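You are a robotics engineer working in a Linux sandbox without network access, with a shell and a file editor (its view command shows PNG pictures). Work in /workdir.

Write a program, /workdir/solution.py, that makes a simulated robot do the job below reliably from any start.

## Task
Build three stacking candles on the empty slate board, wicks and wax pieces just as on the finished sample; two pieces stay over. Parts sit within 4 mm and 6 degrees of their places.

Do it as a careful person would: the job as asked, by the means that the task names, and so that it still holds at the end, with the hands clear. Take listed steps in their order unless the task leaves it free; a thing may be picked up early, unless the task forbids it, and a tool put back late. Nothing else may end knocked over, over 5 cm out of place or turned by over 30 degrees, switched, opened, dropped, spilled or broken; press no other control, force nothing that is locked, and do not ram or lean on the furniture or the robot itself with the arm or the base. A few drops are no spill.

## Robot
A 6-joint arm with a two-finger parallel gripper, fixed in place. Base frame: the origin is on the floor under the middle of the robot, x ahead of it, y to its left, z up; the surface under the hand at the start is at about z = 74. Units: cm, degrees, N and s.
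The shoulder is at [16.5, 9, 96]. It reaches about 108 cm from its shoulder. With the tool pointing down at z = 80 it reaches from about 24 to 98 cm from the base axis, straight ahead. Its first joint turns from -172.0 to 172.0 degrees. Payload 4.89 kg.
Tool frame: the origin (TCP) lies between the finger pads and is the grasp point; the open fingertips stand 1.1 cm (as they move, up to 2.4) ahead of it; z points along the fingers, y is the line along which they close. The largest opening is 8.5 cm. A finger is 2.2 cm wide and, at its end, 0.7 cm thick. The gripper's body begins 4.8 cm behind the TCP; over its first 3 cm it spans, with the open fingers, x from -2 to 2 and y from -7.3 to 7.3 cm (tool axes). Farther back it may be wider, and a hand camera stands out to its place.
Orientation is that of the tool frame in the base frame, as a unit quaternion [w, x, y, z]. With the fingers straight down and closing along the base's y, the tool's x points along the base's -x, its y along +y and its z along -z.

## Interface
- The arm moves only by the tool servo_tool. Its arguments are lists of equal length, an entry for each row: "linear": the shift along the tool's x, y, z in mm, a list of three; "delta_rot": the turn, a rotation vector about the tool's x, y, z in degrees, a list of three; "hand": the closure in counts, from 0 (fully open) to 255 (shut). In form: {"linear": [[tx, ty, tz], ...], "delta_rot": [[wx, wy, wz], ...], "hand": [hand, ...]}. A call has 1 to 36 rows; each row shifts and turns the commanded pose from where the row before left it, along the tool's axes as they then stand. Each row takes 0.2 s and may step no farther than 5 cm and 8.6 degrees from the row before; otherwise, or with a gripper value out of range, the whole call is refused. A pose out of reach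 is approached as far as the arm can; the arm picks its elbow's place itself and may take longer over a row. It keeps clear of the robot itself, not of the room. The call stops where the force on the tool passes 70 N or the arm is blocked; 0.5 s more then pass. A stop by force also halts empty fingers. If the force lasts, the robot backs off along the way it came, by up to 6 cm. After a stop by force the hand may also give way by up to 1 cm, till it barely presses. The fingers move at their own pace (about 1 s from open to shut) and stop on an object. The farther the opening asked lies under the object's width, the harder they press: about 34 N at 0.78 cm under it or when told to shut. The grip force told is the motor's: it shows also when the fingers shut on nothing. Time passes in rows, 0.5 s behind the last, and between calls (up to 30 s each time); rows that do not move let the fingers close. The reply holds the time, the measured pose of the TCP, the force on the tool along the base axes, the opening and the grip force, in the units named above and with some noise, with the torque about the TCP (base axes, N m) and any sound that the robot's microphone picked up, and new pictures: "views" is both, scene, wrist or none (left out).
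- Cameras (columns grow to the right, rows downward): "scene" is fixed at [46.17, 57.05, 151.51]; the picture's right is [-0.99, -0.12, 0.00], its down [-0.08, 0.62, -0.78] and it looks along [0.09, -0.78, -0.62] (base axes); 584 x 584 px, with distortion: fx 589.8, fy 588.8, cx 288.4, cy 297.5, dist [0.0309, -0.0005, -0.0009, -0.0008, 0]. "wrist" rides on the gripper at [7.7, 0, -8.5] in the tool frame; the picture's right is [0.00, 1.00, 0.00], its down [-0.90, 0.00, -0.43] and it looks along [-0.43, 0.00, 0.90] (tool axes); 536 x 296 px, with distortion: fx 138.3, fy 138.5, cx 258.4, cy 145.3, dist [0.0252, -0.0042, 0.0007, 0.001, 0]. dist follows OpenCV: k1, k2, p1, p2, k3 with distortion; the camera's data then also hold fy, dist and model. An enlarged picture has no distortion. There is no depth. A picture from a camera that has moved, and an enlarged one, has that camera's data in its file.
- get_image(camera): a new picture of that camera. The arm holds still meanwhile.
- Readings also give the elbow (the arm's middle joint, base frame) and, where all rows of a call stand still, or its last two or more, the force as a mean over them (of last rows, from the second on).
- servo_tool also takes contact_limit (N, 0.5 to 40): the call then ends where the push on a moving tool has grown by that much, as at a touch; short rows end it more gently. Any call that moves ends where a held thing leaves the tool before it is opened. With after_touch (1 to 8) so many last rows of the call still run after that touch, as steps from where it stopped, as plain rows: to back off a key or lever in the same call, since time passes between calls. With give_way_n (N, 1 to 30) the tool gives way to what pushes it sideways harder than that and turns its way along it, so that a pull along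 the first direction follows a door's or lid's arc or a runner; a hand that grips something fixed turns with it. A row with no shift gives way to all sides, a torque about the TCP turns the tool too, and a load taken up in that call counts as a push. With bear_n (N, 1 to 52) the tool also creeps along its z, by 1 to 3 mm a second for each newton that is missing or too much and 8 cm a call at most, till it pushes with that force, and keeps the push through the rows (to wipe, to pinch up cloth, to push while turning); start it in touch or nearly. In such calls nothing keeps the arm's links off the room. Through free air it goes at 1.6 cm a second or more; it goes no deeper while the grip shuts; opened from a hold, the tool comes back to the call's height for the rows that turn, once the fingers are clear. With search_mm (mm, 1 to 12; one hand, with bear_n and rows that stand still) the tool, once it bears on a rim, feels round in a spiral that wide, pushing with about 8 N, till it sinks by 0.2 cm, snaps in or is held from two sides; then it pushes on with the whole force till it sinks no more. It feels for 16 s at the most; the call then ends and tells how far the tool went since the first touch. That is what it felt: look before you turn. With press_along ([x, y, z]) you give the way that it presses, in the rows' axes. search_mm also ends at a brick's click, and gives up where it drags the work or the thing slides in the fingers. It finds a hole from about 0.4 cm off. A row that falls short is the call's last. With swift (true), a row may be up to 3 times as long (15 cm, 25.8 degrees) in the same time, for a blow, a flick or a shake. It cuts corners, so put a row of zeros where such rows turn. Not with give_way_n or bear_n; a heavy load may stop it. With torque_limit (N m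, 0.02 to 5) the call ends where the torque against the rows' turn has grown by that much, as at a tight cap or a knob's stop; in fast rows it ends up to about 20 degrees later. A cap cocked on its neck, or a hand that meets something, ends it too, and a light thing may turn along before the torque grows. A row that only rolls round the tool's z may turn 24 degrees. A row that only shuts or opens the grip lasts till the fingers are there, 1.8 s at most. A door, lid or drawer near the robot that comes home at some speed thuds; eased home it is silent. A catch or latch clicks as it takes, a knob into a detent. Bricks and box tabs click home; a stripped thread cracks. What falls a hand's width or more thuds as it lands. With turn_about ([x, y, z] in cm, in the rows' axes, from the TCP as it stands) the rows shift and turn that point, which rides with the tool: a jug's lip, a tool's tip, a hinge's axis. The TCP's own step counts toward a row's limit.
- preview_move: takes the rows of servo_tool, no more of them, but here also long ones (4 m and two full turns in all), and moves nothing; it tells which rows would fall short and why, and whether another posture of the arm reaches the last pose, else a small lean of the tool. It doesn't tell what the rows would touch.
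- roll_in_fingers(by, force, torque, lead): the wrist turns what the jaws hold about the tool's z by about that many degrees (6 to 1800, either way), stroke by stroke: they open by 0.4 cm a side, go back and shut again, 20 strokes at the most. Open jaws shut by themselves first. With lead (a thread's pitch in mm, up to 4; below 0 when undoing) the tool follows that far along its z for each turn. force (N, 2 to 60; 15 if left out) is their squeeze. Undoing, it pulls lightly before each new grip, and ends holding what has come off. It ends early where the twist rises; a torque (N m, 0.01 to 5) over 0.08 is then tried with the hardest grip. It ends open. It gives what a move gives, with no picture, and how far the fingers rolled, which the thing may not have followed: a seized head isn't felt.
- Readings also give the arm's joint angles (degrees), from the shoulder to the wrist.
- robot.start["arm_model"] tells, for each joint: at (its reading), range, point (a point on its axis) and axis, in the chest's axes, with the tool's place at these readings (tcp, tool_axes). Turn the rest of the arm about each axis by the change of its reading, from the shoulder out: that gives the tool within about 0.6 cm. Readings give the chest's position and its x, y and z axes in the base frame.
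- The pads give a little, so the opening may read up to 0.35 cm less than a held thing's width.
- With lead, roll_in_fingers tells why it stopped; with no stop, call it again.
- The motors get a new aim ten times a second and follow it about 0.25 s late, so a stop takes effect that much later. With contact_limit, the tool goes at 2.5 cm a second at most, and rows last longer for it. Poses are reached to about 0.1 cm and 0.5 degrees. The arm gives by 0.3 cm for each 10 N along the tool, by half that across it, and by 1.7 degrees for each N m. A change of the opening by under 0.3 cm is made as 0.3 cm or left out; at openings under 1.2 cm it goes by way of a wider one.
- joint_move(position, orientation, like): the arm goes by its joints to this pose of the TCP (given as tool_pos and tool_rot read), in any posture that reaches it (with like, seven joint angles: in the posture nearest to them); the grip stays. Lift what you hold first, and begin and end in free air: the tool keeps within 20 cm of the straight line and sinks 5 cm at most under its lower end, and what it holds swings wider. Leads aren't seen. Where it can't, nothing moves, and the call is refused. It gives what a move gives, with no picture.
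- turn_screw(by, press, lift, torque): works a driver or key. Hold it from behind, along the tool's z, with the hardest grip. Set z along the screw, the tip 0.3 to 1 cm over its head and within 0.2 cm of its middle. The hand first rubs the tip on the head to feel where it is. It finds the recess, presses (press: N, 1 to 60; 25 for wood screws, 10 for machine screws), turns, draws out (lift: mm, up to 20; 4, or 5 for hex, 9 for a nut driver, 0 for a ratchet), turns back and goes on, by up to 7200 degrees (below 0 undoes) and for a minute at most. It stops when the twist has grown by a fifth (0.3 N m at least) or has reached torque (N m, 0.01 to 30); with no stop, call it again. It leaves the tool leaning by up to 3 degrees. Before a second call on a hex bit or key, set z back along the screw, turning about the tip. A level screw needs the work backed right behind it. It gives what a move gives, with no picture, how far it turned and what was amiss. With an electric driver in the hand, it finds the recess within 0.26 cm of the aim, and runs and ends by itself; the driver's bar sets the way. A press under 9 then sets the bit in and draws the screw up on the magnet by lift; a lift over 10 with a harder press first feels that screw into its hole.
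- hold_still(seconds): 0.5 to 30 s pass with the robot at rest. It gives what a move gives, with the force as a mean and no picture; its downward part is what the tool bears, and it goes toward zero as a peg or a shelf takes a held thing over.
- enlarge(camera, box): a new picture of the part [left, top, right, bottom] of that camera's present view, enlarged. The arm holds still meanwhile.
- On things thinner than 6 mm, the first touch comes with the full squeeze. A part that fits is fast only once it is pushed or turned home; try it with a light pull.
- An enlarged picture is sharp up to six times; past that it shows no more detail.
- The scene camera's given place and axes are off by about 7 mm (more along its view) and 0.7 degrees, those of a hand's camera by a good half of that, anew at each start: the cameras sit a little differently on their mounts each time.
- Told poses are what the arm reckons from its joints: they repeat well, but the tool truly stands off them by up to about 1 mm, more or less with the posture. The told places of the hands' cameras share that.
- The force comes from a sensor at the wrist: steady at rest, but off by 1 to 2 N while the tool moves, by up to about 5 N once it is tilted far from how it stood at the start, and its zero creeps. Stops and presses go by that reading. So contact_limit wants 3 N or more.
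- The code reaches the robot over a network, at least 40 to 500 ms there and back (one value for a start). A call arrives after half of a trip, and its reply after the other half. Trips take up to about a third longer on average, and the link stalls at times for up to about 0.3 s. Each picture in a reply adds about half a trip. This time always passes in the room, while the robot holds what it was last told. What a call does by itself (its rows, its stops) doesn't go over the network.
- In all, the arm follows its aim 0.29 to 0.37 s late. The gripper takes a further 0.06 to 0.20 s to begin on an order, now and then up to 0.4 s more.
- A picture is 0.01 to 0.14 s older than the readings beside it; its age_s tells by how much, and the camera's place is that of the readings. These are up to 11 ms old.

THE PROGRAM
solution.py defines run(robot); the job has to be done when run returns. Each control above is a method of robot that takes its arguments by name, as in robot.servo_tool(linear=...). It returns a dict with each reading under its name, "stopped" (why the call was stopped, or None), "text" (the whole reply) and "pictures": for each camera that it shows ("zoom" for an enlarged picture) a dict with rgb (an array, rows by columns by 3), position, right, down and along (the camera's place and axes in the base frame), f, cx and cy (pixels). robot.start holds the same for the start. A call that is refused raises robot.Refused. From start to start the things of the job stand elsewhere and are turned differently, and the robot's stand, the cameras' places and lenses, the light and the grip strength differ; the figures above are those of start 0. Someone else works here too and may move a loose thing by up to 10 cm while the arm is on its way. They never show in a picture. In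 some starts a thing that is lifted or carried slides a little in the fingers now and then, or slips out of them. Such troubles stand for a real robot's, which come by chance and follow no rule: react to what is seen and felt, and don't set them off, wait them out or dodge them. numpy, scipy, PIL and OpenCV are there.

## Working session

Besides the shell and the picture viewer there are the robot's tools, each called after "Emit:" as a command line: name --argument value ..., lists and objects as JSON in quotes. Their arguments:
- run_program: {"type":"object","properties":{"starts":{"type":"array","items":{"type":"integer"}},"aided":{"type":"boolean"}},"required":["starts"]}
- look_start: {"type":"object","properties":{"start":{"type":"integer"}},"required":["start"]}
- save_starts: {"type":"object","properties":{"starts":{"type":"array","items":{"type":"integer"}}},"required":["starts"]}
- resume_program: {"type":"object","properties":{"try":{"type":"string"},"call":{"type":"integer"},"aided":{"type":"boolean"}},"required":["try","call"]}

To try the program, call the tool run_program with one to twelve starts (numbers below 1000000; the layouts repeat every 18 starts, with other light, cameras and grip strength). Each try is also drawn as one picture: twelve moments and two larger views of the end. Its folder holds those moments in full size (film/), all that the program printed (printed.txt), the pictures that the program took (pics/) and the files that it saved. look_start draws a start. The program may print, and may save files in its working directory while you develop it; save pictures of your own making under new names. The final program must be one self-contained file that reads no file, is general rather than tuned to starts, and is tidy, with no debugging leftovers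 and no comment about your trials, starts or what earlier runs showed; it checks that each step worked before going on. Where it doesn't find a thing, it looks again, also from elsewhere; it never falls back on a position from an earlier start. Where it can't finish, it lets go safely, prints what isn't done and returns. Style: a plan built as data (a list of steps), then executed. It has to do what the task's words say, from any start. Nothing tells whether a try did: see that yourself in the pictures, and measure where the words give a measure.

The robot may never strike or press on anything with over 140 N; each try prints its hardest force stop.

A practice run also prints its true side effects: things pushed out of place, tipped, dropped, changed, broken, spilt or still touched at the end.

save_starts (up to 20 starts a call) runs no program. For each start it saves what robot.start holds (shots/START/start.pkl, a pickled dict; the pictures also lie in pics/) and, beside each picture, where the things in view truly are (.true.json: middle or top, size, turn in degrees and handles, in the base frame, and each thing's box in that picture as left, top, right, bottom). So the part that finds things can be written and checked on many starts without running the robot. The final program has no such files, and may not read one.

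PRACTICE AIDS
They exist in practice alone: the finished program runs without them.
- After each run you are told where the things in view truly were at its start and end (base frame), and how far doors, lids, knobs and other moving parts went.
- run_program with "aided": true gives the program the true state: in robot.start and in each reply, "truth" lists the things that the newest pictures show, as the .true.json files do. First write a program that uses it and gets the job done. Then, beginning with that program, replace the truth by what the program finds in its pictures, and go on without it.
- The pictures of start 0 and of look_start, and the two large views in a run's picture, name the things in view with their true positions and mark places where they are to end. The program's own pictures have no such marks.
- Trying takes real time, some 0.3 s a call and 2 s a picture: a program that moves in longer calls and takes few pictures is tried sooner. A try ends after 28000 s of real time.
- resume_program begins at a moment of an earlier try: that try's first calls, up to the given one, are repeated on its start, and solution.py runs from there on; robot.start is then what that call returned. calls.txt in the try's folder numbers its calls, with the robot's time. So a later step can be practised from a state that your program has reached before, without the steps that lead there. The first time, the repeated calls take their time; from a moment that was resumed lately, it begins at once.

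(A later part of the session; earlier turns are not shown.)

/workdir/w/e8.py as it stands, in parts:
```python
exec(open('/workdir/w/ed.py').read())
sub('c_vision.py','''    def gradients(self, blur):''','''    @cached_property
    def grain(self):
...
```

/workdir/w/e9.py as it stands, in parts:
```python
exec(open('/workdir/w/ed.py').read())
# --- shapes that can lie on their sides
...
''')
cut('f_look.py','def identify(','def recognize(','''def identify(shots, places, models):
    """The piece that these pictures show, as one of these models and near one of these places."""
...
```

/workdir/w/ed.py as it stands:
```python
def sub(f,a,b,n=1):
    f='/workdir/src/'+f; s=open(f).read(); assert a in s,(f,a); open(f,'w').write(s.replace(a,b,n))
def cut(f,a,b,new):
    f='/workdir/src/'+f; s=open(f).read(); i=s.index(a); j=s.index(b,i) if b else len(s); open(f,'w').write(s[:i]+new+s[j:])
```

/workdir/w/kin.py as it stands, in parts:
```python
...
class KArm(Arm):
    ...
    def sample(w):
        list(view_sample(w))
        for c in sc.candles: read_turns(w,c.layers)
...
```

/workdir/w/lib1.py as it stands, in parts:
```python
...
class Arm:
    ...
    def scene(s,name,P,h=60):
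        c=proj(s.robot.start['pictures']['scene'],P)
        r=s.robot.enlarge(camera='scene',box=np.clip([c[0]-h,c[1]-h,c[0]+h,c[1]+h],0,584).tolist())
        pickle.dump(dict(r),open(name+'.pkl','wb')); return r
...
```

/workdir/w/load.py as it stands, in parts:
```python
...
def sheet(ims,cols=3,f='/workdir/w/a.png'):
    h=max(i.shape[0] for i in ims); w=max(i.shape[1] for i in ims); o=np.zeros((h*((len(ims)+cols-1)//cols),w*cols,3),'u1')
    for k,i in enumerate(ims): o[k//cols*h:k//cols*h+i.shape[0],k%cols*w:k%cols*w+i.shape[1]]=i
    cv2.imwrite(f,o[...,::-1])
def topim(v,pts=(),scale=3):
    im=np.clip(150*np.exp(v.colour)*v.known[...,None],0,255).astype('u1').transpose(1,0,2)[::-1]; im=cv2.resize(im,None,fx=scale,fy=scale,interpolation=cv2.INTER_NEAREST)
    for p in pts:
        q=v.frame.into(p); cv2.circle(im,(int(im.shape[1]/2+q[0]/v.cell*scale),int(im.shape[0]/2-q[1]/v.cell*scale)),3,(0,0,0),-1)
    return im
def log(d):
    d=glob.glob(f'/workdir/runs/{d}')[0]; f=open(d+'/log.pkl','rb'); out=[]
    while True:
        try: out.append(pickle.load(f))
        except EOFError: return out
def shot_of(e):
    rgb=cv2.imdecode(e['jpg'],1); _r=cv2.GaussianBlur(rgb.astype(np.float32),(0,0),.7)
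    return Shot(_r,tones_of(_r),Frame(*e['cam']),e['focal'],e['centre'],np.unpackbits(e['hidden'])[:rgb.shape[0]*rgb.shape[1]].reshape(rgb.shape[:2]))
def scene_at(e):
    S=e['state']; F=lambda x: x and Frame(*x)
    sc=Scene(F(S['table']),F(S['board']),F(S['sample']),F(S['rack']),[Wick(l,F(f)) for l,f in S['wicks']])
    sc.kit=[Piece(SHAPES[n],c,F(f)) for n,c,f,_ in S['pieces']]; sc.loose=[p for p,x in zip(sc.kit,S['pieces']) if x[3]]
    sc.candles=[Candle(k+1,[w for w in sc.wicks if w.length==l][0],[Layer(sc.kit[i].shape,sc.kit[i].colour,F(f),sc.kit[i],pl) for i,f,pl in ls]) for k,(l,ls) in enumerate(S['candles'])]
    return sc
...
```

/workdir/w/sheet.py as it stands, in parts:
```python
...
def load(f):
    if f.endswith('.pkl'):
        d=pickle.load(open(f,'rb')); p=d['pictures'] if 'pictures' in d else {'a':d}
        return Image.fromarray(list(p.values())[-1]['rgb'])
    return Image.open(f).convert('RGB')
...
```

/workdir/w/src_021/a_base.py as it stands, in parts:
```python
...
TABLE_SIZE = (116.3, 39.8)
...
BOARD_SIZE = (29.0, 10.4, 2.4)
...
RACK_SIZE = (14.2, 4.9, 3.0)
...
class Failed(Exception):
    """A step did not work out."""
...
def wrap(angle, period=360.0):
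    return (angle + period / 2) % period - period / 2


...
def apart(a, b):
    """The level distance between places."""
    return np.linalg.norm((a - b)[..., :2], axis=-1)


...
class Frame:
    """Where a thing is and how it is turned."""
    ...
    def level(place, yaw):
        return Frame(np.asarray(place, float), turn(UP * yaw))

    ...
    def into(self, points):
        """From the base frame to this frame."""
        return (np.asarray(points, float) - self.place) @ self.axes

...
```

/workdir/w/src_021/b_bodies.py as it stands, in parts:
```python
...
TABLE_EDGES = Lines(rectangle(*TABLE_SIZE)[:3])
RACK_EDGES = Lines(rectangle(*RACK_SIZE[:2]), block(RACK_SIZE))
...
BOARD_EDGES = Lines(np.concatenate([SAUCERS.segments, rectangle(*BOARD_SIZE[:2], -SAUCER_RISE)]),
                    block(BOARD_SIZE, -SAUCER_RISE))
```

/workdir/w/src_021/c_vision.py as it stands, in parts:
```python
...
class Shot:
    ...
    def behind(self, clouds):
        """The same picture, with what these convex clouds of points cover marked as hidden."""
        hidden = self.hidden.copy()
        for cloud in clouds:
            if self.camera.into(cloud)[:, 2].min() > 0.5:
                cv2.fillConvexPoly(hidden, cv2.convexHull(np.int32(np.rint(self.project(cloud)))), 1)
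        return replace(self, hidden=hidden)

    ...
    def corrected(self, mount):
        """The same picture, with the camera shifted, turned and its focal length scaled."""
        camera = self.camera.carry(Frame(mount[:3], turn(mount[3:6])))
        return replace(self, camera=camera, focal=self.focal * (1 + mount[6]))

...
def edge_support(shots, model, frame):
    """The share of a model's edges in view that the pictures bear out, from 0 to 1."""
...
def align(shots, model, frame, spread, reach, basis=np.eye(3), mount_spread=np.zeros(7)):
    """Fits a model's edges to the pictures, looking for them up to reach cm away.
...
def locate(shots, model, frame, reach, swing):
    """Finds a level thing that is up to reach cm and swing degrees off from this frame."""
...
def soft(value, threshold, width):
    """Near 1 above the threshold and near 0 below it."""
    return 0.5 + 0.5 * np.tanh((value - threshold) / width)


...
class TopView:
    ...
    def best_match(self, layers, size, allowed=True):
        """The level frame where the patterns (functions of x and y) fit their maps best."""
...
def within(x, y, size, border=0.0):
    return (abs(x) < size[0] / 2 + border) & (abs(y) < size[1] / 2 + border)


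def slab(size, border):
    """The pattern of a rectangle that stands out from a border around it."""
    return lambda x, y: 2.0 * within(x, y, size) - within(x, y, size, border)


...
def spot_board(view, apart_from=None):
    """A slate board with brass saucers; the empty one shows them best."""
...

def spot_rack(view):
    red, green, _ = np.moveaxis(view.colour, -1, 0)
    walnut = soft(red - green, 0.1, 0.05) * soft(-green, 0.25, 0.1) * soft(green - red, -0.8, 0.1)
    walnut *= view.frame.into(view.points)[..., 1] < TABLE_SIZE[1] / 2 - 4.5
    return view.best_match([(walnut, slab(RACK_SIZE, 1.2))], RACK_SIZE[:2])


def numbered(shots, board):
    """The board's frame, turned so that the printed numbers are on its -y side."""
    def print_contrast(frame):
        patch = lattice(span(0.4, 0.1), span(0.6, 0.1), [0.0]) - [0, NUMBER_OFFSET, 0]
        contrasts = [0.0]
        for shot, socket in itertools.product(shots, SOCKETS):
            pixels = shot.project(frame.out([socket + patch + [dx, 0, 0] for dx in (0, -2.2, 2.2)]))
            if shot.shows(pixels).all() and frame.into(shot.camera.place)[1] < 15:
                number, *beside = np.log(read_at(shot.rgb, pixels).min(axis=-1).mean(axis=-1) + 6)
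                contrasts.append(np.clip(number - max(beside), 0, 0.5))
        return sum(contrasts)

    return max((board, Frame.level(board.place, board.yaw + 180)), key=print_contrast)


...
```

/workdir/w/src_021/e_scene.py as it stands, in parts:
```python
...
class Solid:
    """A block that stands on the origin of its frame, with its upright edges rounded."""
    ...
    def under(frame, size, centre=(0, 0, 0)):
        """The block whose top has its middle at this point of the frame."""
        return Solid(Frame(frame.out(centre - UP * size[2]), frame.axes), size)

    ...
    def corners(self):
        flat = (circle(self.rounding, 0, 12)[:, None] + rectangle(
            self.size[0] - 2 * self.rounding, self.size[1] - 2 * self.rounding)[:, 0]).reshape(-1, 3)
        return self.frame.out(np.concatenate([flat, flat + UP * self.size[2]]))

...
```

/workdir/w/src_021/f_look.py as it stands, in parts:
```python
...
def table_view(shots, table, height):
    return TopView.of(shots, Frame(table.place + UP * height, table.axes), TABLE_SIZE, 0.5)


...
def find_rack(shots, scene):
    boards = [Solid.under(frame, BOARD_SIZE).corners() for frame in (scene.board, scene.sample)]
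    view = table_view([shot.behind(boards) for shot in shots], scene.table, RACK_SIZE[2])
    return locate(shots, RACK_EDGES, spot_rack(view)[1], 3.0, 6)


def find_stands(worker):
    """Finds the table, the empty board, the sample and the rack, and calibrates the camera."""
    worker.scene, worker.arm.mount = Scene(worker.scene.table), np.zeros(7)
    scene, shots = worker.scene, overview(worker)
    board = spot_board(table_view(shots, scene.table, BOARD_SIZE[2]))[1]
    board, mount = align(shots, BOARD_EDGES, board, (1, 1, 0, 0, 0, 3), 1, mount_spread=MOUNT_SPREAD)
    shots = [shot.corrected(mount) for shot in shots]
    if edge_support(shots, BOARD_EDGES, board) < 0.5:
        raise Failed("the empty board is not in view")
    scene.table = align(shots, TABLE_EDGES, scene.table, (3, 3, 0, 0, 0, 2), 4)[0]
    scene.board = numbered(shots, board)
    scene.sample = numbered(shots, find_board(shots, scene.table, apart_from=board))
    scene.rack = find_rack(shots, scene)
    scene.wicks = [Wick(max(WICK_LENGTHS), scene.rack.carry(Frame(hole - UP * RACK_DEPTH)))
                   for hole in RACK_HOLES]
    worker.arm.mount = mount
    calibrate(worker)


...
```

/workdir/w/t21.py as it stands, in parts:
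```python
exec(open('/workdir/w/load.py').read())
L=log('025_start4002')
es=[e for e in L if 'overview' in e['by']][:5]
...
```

View /workdir/w/a.png

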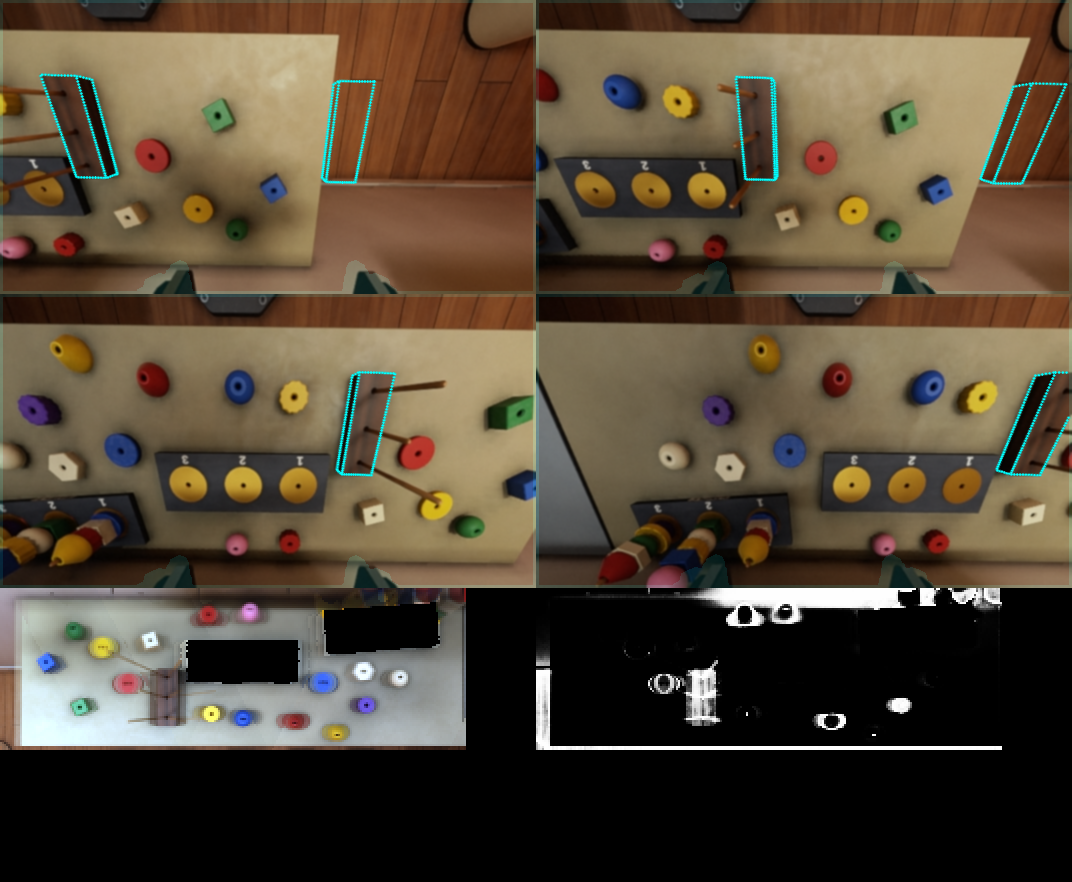

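```bash
cd /workdir; cat > w/mk_over.py <<'E'
exec(open('/workdir/w/load.py').read())
import os
out={}
for d in sorted(glob.glob('/workdir/runs/*/log.pkl')):
    name=d.split('/')[3]; f=open(d,'rb'); L=[]
    try:
        for _ in range(30): L.append(pickle.load(f))
    except EOFError: pass
    if len(L)<22 or 'state' not in L[0] or 'overview' not in L[0]['by']: continue
    if not all('overview' in e['by'] for e in L[:5]) or 'overview' in L[5]['by']: continue
    out[name]=dict(es=L[:5],first=L[5],late=L[-1])
    out[name]['first']={k:v for k,v in L[5].items() if k!='jpg'}; out[name]['late']={k:v for k,v in L[-1].items() if k!='jpg'}
pickle.dump(out,open('/workdir/w/over.pkl','wb')); print(len(out),list(out))
E
python w/mk_over.py; cat > w/t22.py <<'E'
exec(open('/workdir/w/load.py').read())
O=pickle.load(open('/workdir/w/over.pkl','rb')); seen=set()
for name,o in O.items():
    if name[4:] in seen: continue
    seen.add(name[4:])
    sc=scene_at(o['first']); mount=o['first']['state']['mount']; late=scene_at(o['late'])
    shots=[shot_of(e).corrected(mount) for e in o['es']]
    true=late.rack if name!='025_start4002' else locate(shots,RACK_EDGES,Frame.level([61.1,-21.4,77],-46),3,6)
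    boards = [Solid.under(frame, BOARD_SIZE).corners() for frame in (sc.board, sc.sample)]
    view = table_view([shot.behind(boards) for shot in shots], sc.table, RACK_SIZE[2])
    s,f=spot_rack(view)
    red, green, blue = np.moveaxis(view.colour, -1, 0)
    m=within(*np.moveaxis(true.into(view.points),-1,0)[:2],RACK_SIZE)
    far=~within(*np.moveaxis(true.into(view.points),-1,0)[:2],RACK_SIZE,4)
    v2=replace(view,colour=view.colour*far[...,None]); s2,f2=spot_rack(v2)
    print(name,'%.2f off %.1f second %.2f'%(s,apart(f.place,true.place),s2),sc.table.into(f2.place)[:2].round(),'r-g',np.percentile((red-green)[m],[10,50,90]),'g',np.percentile(green[m],[10,50,90]),'b-g',np.percentile((blue-green)[m],[50]),'sup %.2f'%edge_support(shots,RACK_EDGES,true),'table %.2f'%edge_support(shots,TABLE_EDGES,sc.table), 'board',sc.table.into(sc.board.place)[:2])
E
python w/t22.py
```

```text
43 ['013_start0', '013_start16', '017_start0', '017_start1', '017_start2', '017_start3', '017_start4', '017_start5', '018_start1', '018_start4', '018_start6', '018_start7', '018_start8', '018_start9', '019_start10', '019_start11', '019_start12', '019_start13', '019_start14', '019_start15', '019_start16', '019_start17', '019_start7', '020_start10', '020_start7', '021_start3006', '021_start3007', '021_start3009', '021_start3010', '021_start3011', '021_start3012', '021_start3013', '021_start3014', '025_start4000', '025_start4001', '025_start4002', '025_start4003', '025_start4004', '025_start4005', '025_start4006', '025_start4007', '025_start4008', '025_start4009']
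013_start0 0.68 off 0.7 second 0.37 [ 14. -10.] r-g [0.15 0.21 0.3 ] g [-1.01 -0.73 -0.49] b-g [0.01] sup 0.33 table 0.83 board [0.18 1.1 ]
013_start16 0.64 off 0.7 second 0.37 [19. -4.] r-g [0.18 0.27 0.35] g [-1.02 -0.78 -0.58] b-g [-0.07] sup 0.63 table 0.80 board [-0.77 10.25]
017_start1 0.64 off 1.1 second 0.38 [14. 13.] r-g [0.19 0.27 0.34] g [-1.04 -0.8  -0.6 ] b-g [-0.04] sup 0.36 table 0.84 board [0.02 1.07]
017_start2 0.65 off 1.0 second 0.40 [ 10. -18.] r-g [0.16 0.24 0.32] g [-1.06 -0.77 -0.5 ] b-g [-0.03] sup 0.60 table 0.74 board [-0.92  1.85]
017_start3 0.69 off 0.6 second 0.28 [  4. -16.] r-g [0.12 0.19 0.27] g [-0.99 -0.67 -0.44] b-g [0.03] sup 0.62 table 0.79 board [0.45 1.35]
017_start4 0.63 off 0.8 second 0.35 [8. 9.] r-g [0.16 0.24 0.31] g [-0.99 -0.75 -0.55] b-g [-0.02] sup 0.31 table 0.79 board [-1.87  0.35]
017_start5 0.64 off 1.1 second 0.32 [ 35. -18.] r-g [0.18 0.24 0.31] g [-1.08 -0.77 -0.59] b-g [-0.] sup 0.64 table 0.91 board [2.78 7.88]
018_start6 0.56 off 1.5 second 0.39 [-6. 13.] r-g [0.07 0.15 0.24] g [-0.77 -0.54 -0.34] b-g [0.07] sup 0.31 table 0.82 board [0.16 2.05]
018_start7 0.69 off 0.8 second 0.39 [52. 13.] r-g [0.19 0.3  0.39] g [-1.18 -0.92 -0.61] b-g [-0.11] sup 0.45 table 0.74 board [-0.48  1.06]
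018_start8 0.61 off 0.8 second 0.32 [ 44. -18.] r-g [0.12 0.18 0.27] g [-0.89 -0.6  -0.49] b-g [0.05] sup 0.51 table 0.80 board [-0.85  3.11]
018_start9 0.63 off 0.5 second 0.27 [29. -4.] r-g [0.17 0.23 0.31] g [-1.04 -0.76 -0.51] b-g [0.] sup 0.38 table 0.77 board [-1.29  5.56]
019_start10 0.64 off 0.9 second 0.41 [ 4. 12.] r-g [0.15 0.22 0.3 ] g [-1.   -0.73 -0.55] b-g [0.] sup 0.67 table 0.76 board [-0.15 -2.12]
019_start11 0.62 off 1.0 second 0.33 [-56. -13.] r-g [0.15 0.21 0.3 ] g [-0.97 -0.73 -0.5 ] b-g [0.02] sup 0.32 table 0.72 board [1.98 9.4 ]
019_start12 0.62 off 0.8 second 0.31 [-56. -13.] r-g [0.16 0.24 0.32] g [-1.09 -0.77 -0.59] b-g [-0.01] sup 0.62 table 0.81 board [1.68 0.07]
019_start13 0.62 off 1.2 second 0.28 [ 12. -11.] r-g [0.15 0.25 0.32] g [-0.99 -0.74 -0.55] b-g [-0.] sup 0.67 table 0.79 board [ 0.51 -0.57]
019_start14 0.60 off 0.6 second 0.33 [ 38. -12.] r-g [0.21 0.3  0.38] g [-1.1  -0.83 -0.58] b-g [-0.07] sup 0.79 table 0.78 board [ 1.09 -0.04]
019_start15 0.65 off 0.5 second 0.29 [-11. -10.] r-g [0.19 0.29 0.36] g [-1.05 -0.8  -0.57] b-g [-0.08] sup 0.75 table 0.80 board [0.09 2.04]
019_start17 0.61 off 0.8 second 0.31 [ 45. -10.] r-g [0.17 0.24 0.31] g [-0.91 -0.66 -0.52] b-g [-0.02] sup 0.48 table 0.78 board [-1.81  1.36]
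021_start3006 0.69 off 0.5 second 0.35 [ 13. -10.] r-g [0.14 0.22 0.27] g [-1.03 -0.71 -0.46] b-g [0.01] sup 0.33 table 0.77 board [-0.6   1.06]
021_start3007 0.64 off 0.5 second 0.35 [13. 13.] r-g [0.16 0.24 0.31] g [-1.01 -0.74 -0.54] b-g [-0.01] sup 0.69 table 0.78 board [-0.74  1.1 ]
021_start3009 0.64 off 0.6 second 0.29 [-56. -13.] r-g [0.14 0.2  0.28] g [-0.99 -0.68 -0.47] b-g [0.03] sup 0.49 table 0.85 board [1.13 1.38]
021_start3010 0.65 off 1.1 second 0.34 [10.  9.] r-g [0.17 0.26 0.33] g [-0.97 -0.75 -0.54] b-g [-0.06] sup 0.43 table 0.79 board [-1.36  0.26]
021_start3011 0.65 off 0.6 second 0.32 [ 35. -18.] r-g [0.19 0.24 0.33] g [-1.09 -0.76 -0.56] b-g [-0.01] sup 0.70 table 0.90 board [2.82 7.87]
021_start3012 0.59 off 0.4 second 0.41 [-6. 13.] r-g [0.12 0.17 0.24] g [-0.78 -0.55 -0.36] b-g [0.05] sup 0.52 table 0.82 board [0.07 2.12]
021_start3013 0.70 off 0.6 second 0.40 [52. 13.] r-g [0.19 0.3  0.38] g [-1.21 -0.94 -0.65] b-g [-0.08] sup 0.25 table 0.80 board [-0.48  1.02]
021_start3014 0.58 off 0.9 second 0.32 [ 45. -18.] r-g [0.12 0.17 0.27] g [-0.83 -0.57 -0.41] b-g [0.04] sup 0.19 table 0.82 board [0.1  3.08]
025_start4000 0.62 off 1.0 second 0.32 [12.  9.] r-g [0.17 0.25 0.33] g [-1.08 -0.8  -0.61] b-g [-0.01] sup 0.37 table 0.83 board [-1.09  0.3 ]
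025_start4001 0.64 off 1.1 second 0.33 [ 35. -17.] r-g [0.15 0.22 0.31] g [-1.06 -0.74 -0.53] b-g [0.01] sup 0.69 table 0.91 board [2.82 7.88]
025_start4002 0.62 off 39.6 second 0.62 [-56.  -7.] r-g [0.1  0.14 0.22] g [-0.8  -0.57 -0.36] b-g [0.05] sup 0.78 table 0.63 board [2.52 2.21]
025_start4003 0.68 off 0.1 second 0.46 [52. 13.] r-g [0.17 0.26 0.34] g [-1.13 -0.9  -0.65] b-g [-0.06] sup 0.38 table 0.78 board [-0.68  1.04]
025_start4004 0.60 off 0.7 second 0.31 [ 45. -18.] r-g [0.13 0.19 0.28] g [-0.87 -0.63 -0.44] b-g [0.03] sup 0.29 table 0.85 board [-0.17  3.07]
025_start4005 0.62 off 0.4 second 0.28 [ -9. -10.] r-g [0.12 0.2  0.28] g [-0.96 -0.69 -0.48] b-g [0.01] sup 0.27 table 0.86 board [-0.57  5.51]
025_start4006 0.68 off 0.9 second 0.41 [ 4. 12.] r-g [0.17 0.25 0.33] g [-1.03 -0.76 -0.56] b-g [-0.01] sup 0.51 table 0.79 board [-0.19 -2.15]
025_start4007 0.66 off 1.2 second 0.32 [30. -9.] r-g [0.17 0.23 0.3 ] g [-1.03 -0.75 -0.55] b-g [0.01] sup 0.68 table 0.85 board [1.79 9.51]
025_start4008 0.63 off 2.0 second 0.28 [-30.  12.] r-g [0.15 0.24 0.32] g [-1.11 -0.81 -0.5 ] b-g [-0.02] sup 0.30 table 0.81 board [0.73 0.13]
025_start4009 0.61 off 1.0 second 0.33 [-9. 12.] r-g [0.15 0.26 0.33] g [-1.07 -0.81 -0.56] b-g [-0.03] sup 0.26 table 0.80 board [ 1.43 -0.53]
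```

```bash
cd /workdir; cat > w/t23.py <<'E'
exec(open('/workdir/w/load.py').read())
O=pickle.load(open('/workdir/w/over.pkl','rb')); seen=set()
for name,o in O.items():
    if name[4:] in seen: continue
    seen.add(name[4:])
    sc=scene_at(o['first']); mount=o['first']['state']['mount']; t0=Frame(*o['es'][0]['state']['table'])
    shots=[shot_of(e).corrected(mount) for e in o['es']]
    t=time.time(); t1=locate(shots,TABLE_EDGES,t0,8,4); t=time.time()-t
    print(name,int(name[9:])%18,'first',t1.into(t0.place)[:2],'%.1f'%(t0.yaw-t1.yaw),'align',t1.into(sc.table.place)[:2],'%.1f'%(sc.table.yaw-t1.yaw),'sup %.2f %.2f'%(edge_support(shots,TABLE_EDGES,sc.table),edge_support(shots,TABLE_EDGES,t1)),'yaw %.1f'%t1.yaw,'board',t1.into(sc.board.place)[:2],'%.1fs'%t)
E
python w/t23.py
```

```text
013_start0 0 first [-1.03  0.16] 0.2 align [-0.4  0. ] 0.0 sup 0.83 0.75 yaw -135.0 board [-0.22  1.1 ] 0.4s
013_start16 16 first [ 1.18 -0.73] 0.2 align [0.76 0.  ] 0.0 sup 0.80 0.83 yaw -135.0 board [-0.01 10.25] 0.4s
017_start1 1 first [-1.5  -0.54] 0.3 align [ 0.01 -0.  ] -0.0 sup 0.84 0.84 yaw -135.0 board [0.03 1.07] 0.4s
017_start2 2 first [-0.22  0.83] 0.3 align [-0.  0.] -0.0 sup 0.74 0.74 yaw -135.0 board [-0.92  1.85] 0.4s
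017_start3 3 first [0.71 0.41] 0.2 align [0.75 0.  ] 0.0 sup 0.79 0.81 yaw -135.0 board [1.2  1.35] 0.4s
017_start4 4 first [1.6  0.36] 0.2 align [ 0.65 -0.  ] -0.0 sup 0.79 0.89 yaw -135.0 board [-1.23  0.35] 0.4s
017_start5 5 first [-1.   -0.81] 0.3 align [0. 0.] 0.0 sup 0.91 0.90 yaw -135.0 board [2.78 7.88] 0.4s
018_start6 6 first [-0.22 -0.57] 0.3 align [-0.  0.] 0.0 sup 0.82 0.82 yaw -135.0 board [0.15 2.05] 0.4s
018_start7 7 first [-0.92 -1.95] 0.3 align [0.28 0.  ] -0.0 sup 0.74 0.75 yaw -135.0 board [-0.19  1.06] 0.4s
018_start8 8 first [ 2.86 -0.26] 0.2 align [ 0.82 -0.  ] -0.0 sup 0.80 0.85 yaw -134.9 board [-0.03  3.11] 0.4s
018_start9 9 first [ 1.41 -0.1 ] 0.3 align [0.79 0.  ] 0.0 sup 0.77 0.85 yaw -135.0 board [-0.5   5.56] 0.4s
019_start10 10 first [0.62 0.88] -0.9 align [0.71 0.  ] 0.0 sup 0.76 0.80 yaw -135.0 board [ 0.56 -2.12] 0.4s
019_start11 11 first [-1.68  0.22] 0.4 align [0. 0.] 0.0 sup 0.72 0.73 yaw -135.1 board [1.99 9.4 ] 0.4s
019_start12 12 first [-1.07 -0.84] 0.3 align [-0. -0.] 0.0 sup 0.81 0.81 yaw -135.1 board [1.68 0.07] 0.4s
019_start13 13 first [3.44 1.32] -0.9 align [0.78 0.  ] 0.0 sup 0.79 0.92 yaw -135.0 board [ 1.29 -0.57] 0.4s
019_start14 14 first [ 0.93 -0.28] 0.3 align [0.83 0.  ] 0.0 sup 0.78 0.80 yaw -135.0 board [ 1.92 -0.04] 0.4s
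019_start15 15 first [ 1.45 -0.42] 0.2 align [ 0.9 -0. ] -0.0 sup 0.80 0.81 yaw -135.0 board [0.99 2.04] 0.4s
019_start17 17 first [ 1.76 -0.59] 0.2 align [ 0.74 -0.  ] 0.0 sup 0.78 0.86 yaw -135.0 board [-1.07  1.36] 0.4s
021_start3006 0 first [-0.7   0.01] 0.3 align [0.68 0.  ] 0.0 sup 0.77 0.79 yaw -135.0 board [0.08 1.06] 0.4s
021_start3007 1 first [4.12 0.48] -0.9 align [0.87 0.  ] 0.0 sup 0.78 0.82 yaw -135.0 board [0.13 1.1 ] 0.4s
021_start3009 3 first [0.27 1.17] 0.3 align [0. 0.] -0.0 sup 0.85 0.85 yaw -135.0 board [1.14 1.38] 0.4s
021_start3010 4 first [-0.23 -2.44] 0.3 align [0.2 0. ] 0.0 sup 0.79 0.84 yaw -135.0 board [-1.15  0.26] 0.4s
021_start3011 5 first [-0.95 -0.63] 0.2 align [0. 0.] -0.0 sup 0.90 0.90 yaw -135.0 board [2.82 7.87] 0.4s
021_start3012 6 first [-0.83 -0.3 ] 0.2 align [-0.2 -0. ] -0.0 sup 0.82 0.79 yaw -134.9 board [-0.13  2.12] 0.4s
021_start3013 7 first [-0.41 -0.72] 0.3 align [-0.11 -0.  ] 0.0 sup 0.80 0.79 yaw -135.0 board [-0.59  1.02] 0.4s
021_start3014 8 first [-0.35  0.25] 0.3 align [-0.  0.] 0.0 sup 0.82 0.82 yaw -135.0 board [0.1  3.08] 0.4s
025_start4000 4 first [-0.37  0.21] 0.3 align [-0.  0.] 0.0 sup 0.83 0.83 yaw -135.0 board [-1.09  0.3 ] 0.4s
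025_start4001 5 first [2.12 0.3 ] 0.2 align [ 0. -0.] -0.0 sup 0.91 0.91 yaw -135.0 board [2.82 7.88] 0.4s
025_start4002 6 first [-4.36 -0.16] 0.2 align [-2.47 -0.  ] -0.0 sup 0.63 0.82 yaw -135.0 board [0.05 2.21] 0.4s
025_start4003 7 first [1.97 0.62] 1.4 align [0.83 0.  ] 0.0 sup 0.78 0.79 yaw -135.0 board [0.15 1.04] 0.4s
025_start4004 8 first [-3.73 -0.84] 0.3 align [-0.01 -0.  ] -0.0 sup 0.85 0.85 yaw -135.0 board [-0.17  3.07] 0.4s
025_start4005 9 first [-0.95 -1.06] 0.2 align [-0.02 -0.  ] -0.0 sup 0.86 0.86 yaw -134.9 board [-0.58  5.51] 0.4s
025_start4006 10 first [ 0.47 -1.3 ] 0.3 align [ 0.84 -0.  ] 0.0 sup 0.79 0.79 yaw -135.0 board [ 0.65 -2.16] 0.4s
025_start4007 11 first [-0.44 -0.74] 0.4 align [-0.  0.] 0.0 sup 0.85 0.85 yaw -135.1 board [1.79 9.51] 0.4s
025_start4008 12 first [ 1.67 -0.47] 0.3 align [0.89 0.  ] -0.0 sup 0.81 0.83 yaw -135.0 board [1.62 0.13] 0.4s
025_start4009 13 first [-1.56  0.01] 0.2 align [-0.8  0. ] -0.0 sup 0.80 0.80 yaw -134.9 board [ 0.64 -0.53] 0.4s
```

```bash
cd /workdir; python - <<'E'
exec(open('/workdir/w/ed.py').read())
sub('f_look.py',"align(shots, TABLE_EDGES, scene.table, (3, 3, 0, 0, 0, 2), 4)[0]","locate(shots, TABLE_EDGES, scene.table, 8, 4)")
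cut('c_vision.py','def spot_rack','def numbered','''def spot_rack(view):
    red, green, _ = np.moveaxis(view.colour, -1, 0)
    walnut = soft(red - green, 0.06, 0.04) * soft(-green, 0.25, 0.1) * soft(green - red, -0.8, 0.1)
    x, y, _ = np.moveaxis(view.frame.into(view.points), -1, 0)
    walnut *= within(x, y, TABLE_SIZE, -2.5) & (y < TABLE_SIZE[1] / 2 - 4.5)
    return view.best_match([(walnut, slab(RACK_SIZE, 1.2))], RACK_SIZE[:2])


''')
E
cat > w/t22.py <<'E'
exec(open('/workdir/w/load.py').read())
O=pickle.load(open('/workdir/w/over.pkl','rb')); seen=set()
for name,o in O.items():
    if name[4:] in seen: continue
    seen.add(name[4:])
    sc=scene_at(o['first']); mount=o['first']['state']['mount']; late=scene_at(o['late'])
    shots=[shot_of(e).corrected(mount) for e in o['es']]
    sc.table=locate(shots,TABLE_EDGES,Frame(*o['es'][0]['state']['table']),8,4)
    true=late.rack if name!='025_start4002' else locate(shots,RACK_EDGES,Frame.level([61.1,-21.4,77],-46),3,6)
    boards = [Solid.under(frame, BOARD_SIZE).corners() for frame in (sc.board, sc.sample)]
    view = table_view([shot.behind(boards) for shot in shots], sc.table, RACK_SIZE[2])
    s,f=spot_rack(view); g=find_rack(shots,sc)
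    far=~within(*np.moveaxis(true.into(view.points),-1,0)[:2],RACK_SIZE,4)
    v2=replace(view,colour=view.colour*far[...,None]); s2,f2=spot_rack(v2); g2=locate(shots,RACK_EDGES,f2,3,6)
    vb=table_view(shots,sc.table,BOARD_SIZE[2]); b1=spot_board(vb); b2=spot_board(vb,sc.board)
    m=lambda fr:~within(*np.moveaxis(fr.into(vb.points),-1,0)[:2],BOARD_SIZE,3)
    b3=spot_board(replace(vb,colour=vb.colour*(m(sc.board)&m(sc.sample))[...,None]))
    print(name[4:],'%.2f off %.1f %.2f sup %.2f| second %.2f sup %.2f'%(s,apart(f.place,true.place),apart(g.place,true.place),edge_support(shots,RACK_EDGES,g),s2,edge_support(shots,RACK_EDGES,g2)),'| boards %.2f %.2f %.2f sample off %.2f sup %.2f'%(b1[0],b2[0],b3[0],apart(sc.sample.place,late.sample.place),edge_support(shots,BOARD_EDGES,sc.sample)))
E
python w/t22.py
```

```text
start0 0.65 off 1.4 0.36 sup 0.75| second 0.42 sup 0.23 | boards 0.84 0.47 0.19 sample off 0.43 sup 0.67
start16 0.63 off 1.4 0.17 sup 0.82| second 0.38 sup 0.17 | boards 0.83 0.47 0.17 sample off 0.00 sup 0.57
start1 0.62 off 1.6 0.34 sup 0.81| second 0.45 sup 0.24 | boards 0.83 0.45 0.17 sample off 0.00 sup 0.53
start2 0.63 off 1.5 0.21 sup 0.83| second 0.32 sup 0.33 | boards 0.80 0.45 0.17 sample off 0.00 sup 0.60
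start3 0.66 off 0.6 0.45 sup 0.79| second 0.30 sup 0.18 | boards 0.82 0.46 0.17 sample off 0.44 sup 0.57
start4 0.62 off 5.9 6.39 sup 0.34| second 0.39 sup 0.25 | boards 0.79 0.45 0.20 sample off 0.00 sup 0.51
start5 0.66 off 1.6 0.21 sup 0.74| second 0.30 sup 0.25 | boards 0.80 0.45 0.16 sample off 0.00 sup 0.59
start6 0.63 off 1.5 0.35 sup 0.82| second 0.46 sup 0.33 | boards 0.86 0.46 0.17 sample off 0.45 sup 0.67
start7 0.66 off 1.0 0.34 sup 0.80| second 0.37 sup 0.34 | boards 0.82 0.47 0.19 sample off 0.00 sup 0.55
start8 0.65 off 1.1 0.20 sup 0.81| second 0.33 sup 0.29 | boards 0.86 0.47 0.18 sample off 0.00 sup 0.64
start9 0.62 off 0.8 0.68 sup 0.73| second 0.31 sup 0.23 | boards 0.85 0.44 0.20 sample off 0.59 sup 0.65
start10 0.67 off 1.6 0.18 sup 0.71| second 0.42 sup 0.28 | boards 0.81 0.45 0.21 sample off 0.00 sup 0.52
start11 0.68 off 1.5 0.40 sup 0.82| second 0.35 sup 0.21 | boards 0.85 0.47 0.17 sample off 0.00 sup 0.63
start12 0.63 off 1.3 0.59 sup 0.83| second 0.31 sup 0.29 | boards 0.83 0.45 0.19 sample off 0.00 sup 0.66
start13 0.62 off 6.1 6.74 sup 0.33| second 0.31 sup 0.23 | boards 0.81 0.47 0.20 sample off 0.00 sup 0.63
start14 0.59 off 1.0 0.14 sup 0.85| second 0.37 sup 0.23 | boards 0.85 0.47 0.17 sample off 0.00 sup 0.60
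start15 0.61 off 1.1 0.20 sup 0.88| second 0.30 sup 0.15 | boards 0.85 0.44 0.22 sample off 0.00 sup 0.64
start17 0.61 off 1.1 0.22 sup 0.75| second 0.35 sup 0.23 | boards 0.79 0.46 0.18 sample off 0.00 sup 0.61
start3006 0.67 off 0.8 0.47 sup 0.67| second 0.40 sup 0.19 | boards 0.82 0.46 0.19 sample off 0.49 sup 0.60
start3007 0.60 off 1.3 0.23 sup 0.82| second 0.41 sup 0.27 | boards 0.86 0.46 0.17 sample off 0.00 sup 0.60
start3009 0.65 off 1.1 0.32 sup 0.79| second 0.30 sup 0.19 | boards 0.82 0.46 0.17 sample off 0.00 sup 0.58
start3010 0.64 off 1.4 0.44 sup 0.71| second 0.36 sup 0.25 | boards 0.81 0.45 0.18 sample off 0.00 sup 0.50
start3011 0.66 off 1.6 0.10 sup 0.79| second 0.30 sup 0.25 | boards 0.81 0.45 0.16 sample off 0.00 sup 0.63
start3012 0.63 off 1.7 0.17 sup 0.78| second 0.48 sup 0.32 | boards 0.85 0.44 0.18 sample off 0.00 sup 0.63
start3013 0.65 off 0.9 0.41 sup 0.87| second 0.32 sup 0.29 | boards 0.84 0.48 0.20 sample off 0.00 sup 0.60
start3014 0.63 off 0.9 0.60 sup 0.79| second 0.32 sup 0.27 | boards 0.85 0.46 0.17 sample off 0.54 sup 0.63
start4000 0.61 off 1.5 0.28 sup 0.81| second 0.33 sup 0.29 | boards 0.82 0.46 0.18 sample off 0.00 sup 0.57
start4001 0.66 off 1.6 0.13 sup 0.77| second 0.30 sup 0.33 | boards 0.81 0.45 0.18 sample off 0.00 sup 0.66
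start4002 0.62 off 1.0 0.13 sup 0.78| second 0.49 sup 0.30 | boards 0.84 0.46 0.17 sample off 0.00 sup 0.58
start4003 0.65 off 1.4 0.29 sup 0.89| second 0.33 sup 0.32 | boards 0.84 0.48 0.18 sample off 0.00 sup 0.65
start4004 0.63 off 1.3 0.50 sup 0.80| second 0.34 sup 0.27 | boards 0.85 0.45 0.18 sample off 0.51 sup 0.62
start4005 0.64 off 0.9 0.37 sup 0.76| second 0.29 sup 0.19 | boards 0.82 0.46 0.19 sample off 0.45 sup 0.60
start4006 0.66 off 1.4 0.21 sup 0.87| second 0.42 sup 0.27 | boards 0.81 0.45 0.21 sample off 0.00 sup 0.58
start4007 0.67 off 1.6 0.14 sup 0.72| second 0.34 sup 0.21 | boards 0.84 0.45 0.16 sample off 0.00 sup 0.61
start4008 0.63 off 1.9 0.72 sup 0.87| second 0.30 sup 0.36 | boards 0.84 0.46 0.17 sample off 0.67 sup 0.66
start4009 0.61 off 1.6 0.56 sup 0.85| second 0.34 sup 0.33 | boards 0.84 0.47 0.16 sample off 0.00 sup 0.59
```

```bash
cd /workdir; cat > w/t24.py <<'E'
exec(open('/workdir/w/load.py').read())
O=pickle.load(open('/workdir/w/over.pkl','rb')); ims=[]
for name in ('017_start4','019_start13','025_start4002','021_start3012'):
    o=O[name]
    sc=scene_at(o['first']); mount=o['first']['state']['mount']; late=scene_at(o['late'])
    shots=[shot_of(e).corrected(mount) for e in o['es']]
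    sc.table=locate(shots,TABLE_EDGES,Frame(*o['es'][0]['state']['table']),8,4)
    boards = [Solid.under(frame, BOARD_SIZE).corners() for frame in (sc.board, sc.sample)]
    view = table_view([shot.behind(boards) for shot in shots], sc.table, RACK_SIZE[2])
    red, green, _ = np.moveaxis(view.colour, -1, 0)
    walnut = soft(red - green, 0.06, 0.04) * soft(-green, 0.25, 0.1) * soft(green - red, -0.8, 0.1)
    ims+=[topim(view,[spot_rack(view)[1].place],scale=2),cv2.resize(np.repeat((walnut*255).astype('u1').T[::-1,:,None],3,2),None,fx=2,fy=2,interpolation=0)]
sheet(ims,2)
E
python w/t24.py
```

```text
(no output)
```

View /workdir/w/a.png

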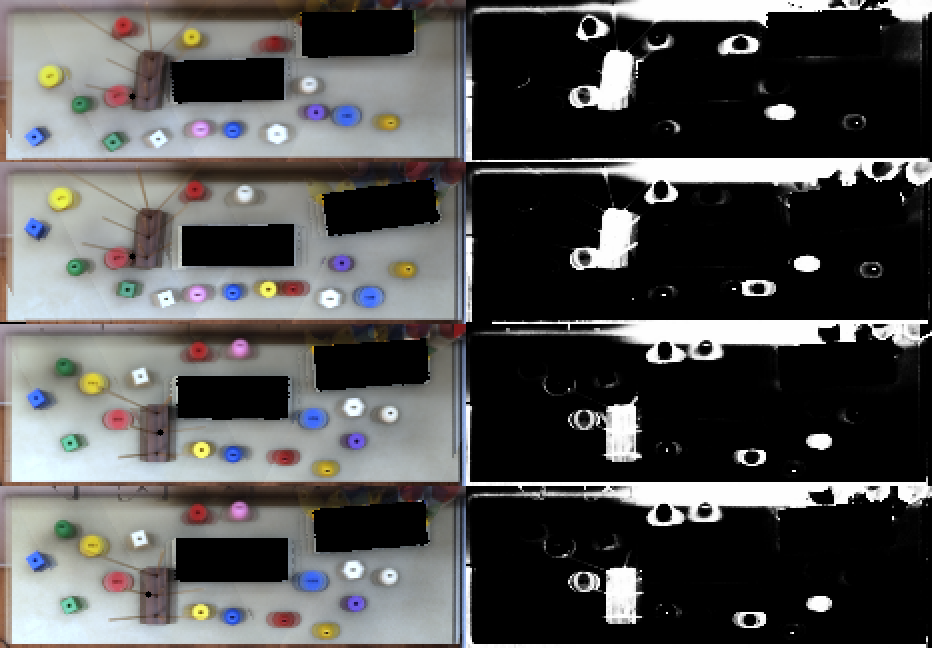

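```bash
cd /workdir; python - <<'E'
exec(open('/workdir/w/ed.py').read())
sub('c_vision.py','''    return view.best_match([(walnut, slab(RACK_SIZE, 1.2))], RACK_SIZE[:2])''','''    with_sides = np.add(RACK_SIZE[:2], (0.5, 2.0))
    return view.best_match([(walnut, slab(with_sides, 1.5))], with_sides)''')
sub('c_vision.py','soft(red - green, 0.06, 0.04)','soft(red - green, 0.08, 0.04)')
E
cat > w/t22.py <<'E'
exec(open('/workdir/w/load.py').read())
O=pickle.load(open('/workdir/w/over.pkl','rb')); seen=set(); R=[]
for name,o in O.items():
    if name[4:] in seen: continue
    seen.add(name[4:])
    sc=scene_at(o['first']); mount=o['first']['state']['mount']; late=scene_at(o['late'])
    shots=[shot_of(e).corrected(mount) for e in o['es']]
    sc.table=locate(shots,TABLE_EDGES,Frame(*o['es'][0]['state']['table']),8,4)
    true=late.rack if name!='025_start4002' else locate(shots,RACK_EDGES,Frame.level([61.1,-21.4,77],-46),3,6)
    boards = [Solid.under(frame, BOARD_SIZE).corners() for frame in (sc.board, sc.sample)]
    view = table_view([shot.behind(boards) for shot in shots], sc.table, RACK_SIZE[2])
    row=[]
    for d in (-0.05,0,0.05):
        v=replace(view,colour=view.colour+[d,0,0]); s,f=spot_rack(v); g=locate(shots,RACK_EDGES,f,3,8)
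        far=~within(*np.moveaxis(true.into(view.points),-1,0)[:2],RACK_SIZE,3)
        s2,f2=spot_rack(replace(v,colour=v.colour*far[...,None]))
        row.append([s,s-s2,apart(f.place,true.place),abs(wrap(f.yaw-true.yaw,180)),apart(g.place,true.place),edge_support(shots,RACK_EDGES,g)])
    R.append(row)
R=np.array(R); print('score margin off yaw off2 support'); print(R.min(0)); print(R.max(0)); print(np.sort(R[:,:,3].max(1)))
E
python w/t22.py
```

```text
score margin off yaw off2 support
[[0.55 0.29 0.06 0.01 0.01 0.67]
 [0.72 0.41 0.06 0.01 0.01 0.67]
 [0.67 0.28 0.09 0.01 0.01 0.67]]
[[ 0.83  0.61  0.98  5.42  0.72  0.89]
 [ 0.86  0.64  0.92  4.61  0.72  0.89]
 [ 0.83  0.59  1.29 12.31  0.72  0.89]]
[ 0.01  0.02  0.05  0.83  1.62  1.77  1.98  2.11  2.17  2.25  2.28  2.37  2.58  2.61  2.76  2.85  2.99  3.15  3.35  3.4   3.71  3.76  4.28  4.34  4.54  4.55  4.57  4.76  5.1   5.2   5.26  5.42  6.8
  7.67  7.67 12.31]
```

```bash
cd /workdir; python - <<'E'
exec(open('/workdir/w/ed.py').read())
sub('f_look.py',"spot_rack(view)[1], 3.0, 6)","spot_rack(view)[1], 2.5, 12)")
sub('f_look.py','''    if edge_support(shots, BOARD_EDGES, board) < 0.5:
        raise Failed("the empty board is not in view")
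''','')
sub('f_look.py','''    scene.rack = find_rack(shots, scene)
    scene.wicks''','''    scene.rack = find_rack(shots, scene)
    for name, model in STANDS.items():
        if edge_support(shots, model, getattr(scene, name)) < 0.42:
            raise Failed(f"the {name} is not in view")
    scene.wicks''')
E
grep -n -B14 -A6 FAILED runs/025_start4008/notes.txt | cut -c1-220; grep -h check_hold\ pic runs/025_*/notes.txt | grep -v -e align -e edge_s | awk '{print}' | python -c "
import sys,re
for l in sys.stdin:
    v=[float(x) for x in re.search(r'\[(.*)\]',l).group(1).split()]
    if max(map(abs,v))>0.2: print(l.strip())"
```

```text
84-    edge_support inspect pic 108 Lines 0.62
85-    align inspect pic 108 Stick [0.   0.01 0.07] rot [ 0. -0. -0.]
86-    wick_support inspect pic 108 0.91
87-    locate misfit_of pic 108 disc [ 0.06 -0.04  0.  ] rot [0. 0. 0.]
88-    edge_support misfit_of pic 108 disc 0.78
89-    misfit_of thread pic 108 0.17
90-#249 t=397 put the cube, piece 2, on candle 1 
91-    locate take_piece pic 109 cube [0.03 0.02 0.  ] rot [0.  0.  0.3]
92-    edge_support take_piece pic 109 cube 0.84
93-    align take_piece pic 110 cube [ 0.01 -0.   -0.01] rot [ 0.   0.  -0.2]
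94-    edge_support take_piece pic 110 cube 0.62
95-    close_on take_piece pic 110 width 3.49 pose [ 62.02 -10.85  76.74 -36.8   35.08]
96-    check_hold pic 111 cube [-0.07  0.02  0.01] lean 34.9
97-  #266 ['follow', 'feel', 'slip_on', 'thread'] STOP stopped in row 4: the force on the tool changed by as much as was asked; the commanded pose now lies on the ro [64.0, -26.07, 92.28] [0.6, -0.9, 1.6] 3.44 []
98:  FAILED the piece does not go over the tip of the wick ['thread', 'slip_on']
99-    check_hold pic 112 cube [-0.01  0.01 -0.58] lean 35.2
100-    lower set_down pic 112 short 0.20
101-#295 t=475 put the cube, piece 2, on candle 1 (attempt 1)
102-    align inspect pic 125 Lines [ 0.09 -0.02  0.  ] rot [0.  0.  0.1]
103-    edge_support inspect pic 125 Lines 0.60
104-    align inspect pic 125 Stick [ 0.   -0.    0.06] rot [-0. -0. -0.]
check_hold pic 109 cube [-0.01  0.01 -0.34] lean 33.8
check_hold pic 148 drum [ 0.1   0.   -1.97] lean 19.6
check_hold pic 147 cube [-0.03  0.03 -0.33] lean 34.2
check_hold pic 168 cube [-0.04  0.04 -0.49] lean 32.7
check_hold pic 112 cube [-0.01  0.01 -0.58] lean 35.2
check_hold pic 157 cube [-0.03  0.06 -1.23] lean 27.5
```

```bash
cd /workdir; grep -H "check_foot pic" runs/02[0-5]_*/notes.txt | grep -v -e align -e edge_s | python -c "
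import sys,re
n=0
for l in sys.stdin:
    v=[float(x) for x in re.search(r'\[(.*)\]',l).group(1).split()]; n+=1
    if max(map(abs,v))>0.15: print(l.strip())
print(n)"; grep -H -e thud -e "left the tool" -e leaves runs/0[12]*/notes.txt | cut -c1-330 | head -20; grep -B8 -A3 -e thud -e "FAILED the hand did not" runs/021_start3012/notes.txt | cut -c1-260
```

```text
runs/020_start10/notes.txt:    check_foot pic 92 [-0.19 -0.01 -0.03] lean 37.1
runs/021_start3009/notes.txt:    check_foot pic 98 [ 0.25 -0.03 -0.08] lean 31.6
runs/021_start3013/notes.txt:    check_foot pic 83 [ 0.2  -0.01 -0.08] lean 34.7
runs/021_start3013/notes.txt:    check_foot pic 95 [ 0.2  -0.01 -0.06] lean 32.3
runs/025_start4001/notes.txt:    check_foot pic 82 [0.19 0.05 0.03] lean 34.8
runs/025_start4007/notes.txt:    check_foot pic 84 [ 0.17  0.03 -0.05] lean 35.5
runs/025_start4007/notes.txt:    check_foot pic 96 [ 0.17  0.07 -0.08] lean 32.1
57
runs/019_start11/notes.txt:  #637 ['follow', 'move', 'take_piece', 'thread'] STOP stopped in row 6: the held thing left the tool; the commanded pose is now the measured one [20.48, -83.39, 81.63] [0.1, -0.6, 0.4] 3.37 []
runs/019_start11/notes.txt:  FAILED the hand did not arrive (stopped in row 6: the held thing left the tool; the commanded pose is now the measured one) ['thread', 'take_piece', 'move']
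runs/021_start3012/notes.txt:  #308 ['follow', 'move', 'travel', 'slip_on'] STOP stopped in row 5: the held thing left the tool; the commanded pose is now the measured one [60.38, -21.14, 87.91] [-0.2, 0.4, 1.2] 2.88 []
runs/021_start3012/notes.txt:  FAILED the hand did not arrive (stopped in row 5: the held thing left the tool; the commanded pose is now the measured one) ['thread', 'slip_on', 'travel', 'move']
runs/021_start3012/notes.txt:  #643 ['follow', 'move', 'take_piece', 'thread'] STOP stopped in row 5: the held thing left the tool; the commanded pose is now the measured one [89.2, -16.22, 81.86] [1.3, 0.8, 0.8] 3.24 []
runs/021_start3012/notes.txt:  FAILED the hand did not arrive (stopped in row 5: the held thing left the tool; the commanded pose is now the measured one) ['thread', 'take_piece', 'move']
    misfit_of thread pic 118 0.17
#296 t=519 put the drum, piece 3, on candle 1 
    locate take_piece pic 119 drum [ 0.12 -0.04  0.  ] rot [0.  0.  0.3]
    edge_support take_piece pic 119 drum 0.77
    align take_piece pic 120 drum [-0.05  0.04  0.05] rot [ 0.   0.  -0.1]
    edge_support take_piece pic 120 drum 0.68
    close_on take_piece pic 120 width 4.03 pose [ 63.41  -8.26  76.66 -45.1   35.01]
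  #308 ['follow', 'move', 'travel', 'slip_on'] STOP stopped in row 5: the held thing left the tool; the commanded pose is now the measured one [60.38, -21.14, 87.91] [-0.2, 0.4, 1.2] 2.88 []
  FAILED the hand did not arrive (stopped in row 5: the held thing left the tool; the commanded pose is now the measured one) ['thread', 'slip_on', 'travel', 'move']
#327 t=575 put the drum, piece 3, on candle 1 (attempt 1)
    align inspect pic 131 Lines [0.11 0.05 0.  ] rot [ 0.  0. -0.]
    edge_support inspect pic 131 Lines 0.65
--
    misfit_of thread pic 219 0.13
#635 t=1147 put the ball, piece 3, on candle 3 
    locate take_piece pic 220 ball [ 0.06 -0.08  0.  ] rot [0. 0. 0.]
    edge_support take_piece pic 220 ball 0.85
    align take_piece pic 221 ball [-0.1   0.09  0.07] rot [0. 0. 0.]
    edge_support take_piece pic 221 ball 0.92
    close_on take_piece pic 221 width 4.28 pose [ 89.13 -16.12  76.9  -44.97  34.98]
  #643 ['follow', 'move', 'take_piece', 'thread'] STOP stopped in row 5: the held thing left the tool; the commanded pose is now the measured one [89.2, -16.22, 81.86] [1.3, 0.8, 0.8] 3.24 []
  FAILED the hand did not arrive (stopped in row 5: the held thing left the tool; the commanded pose is now the measured one) ['thread', 'take_piece', 'move']
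#667 t=1201 put the ball, piece 3, on candle 3 (attempt 1)
    align inspect pic 237 Lines [-0.   -0.01  0.  ] rot [ 0.  0. -0.]
    edge_support inspect pic 237 Lines 0.64
```

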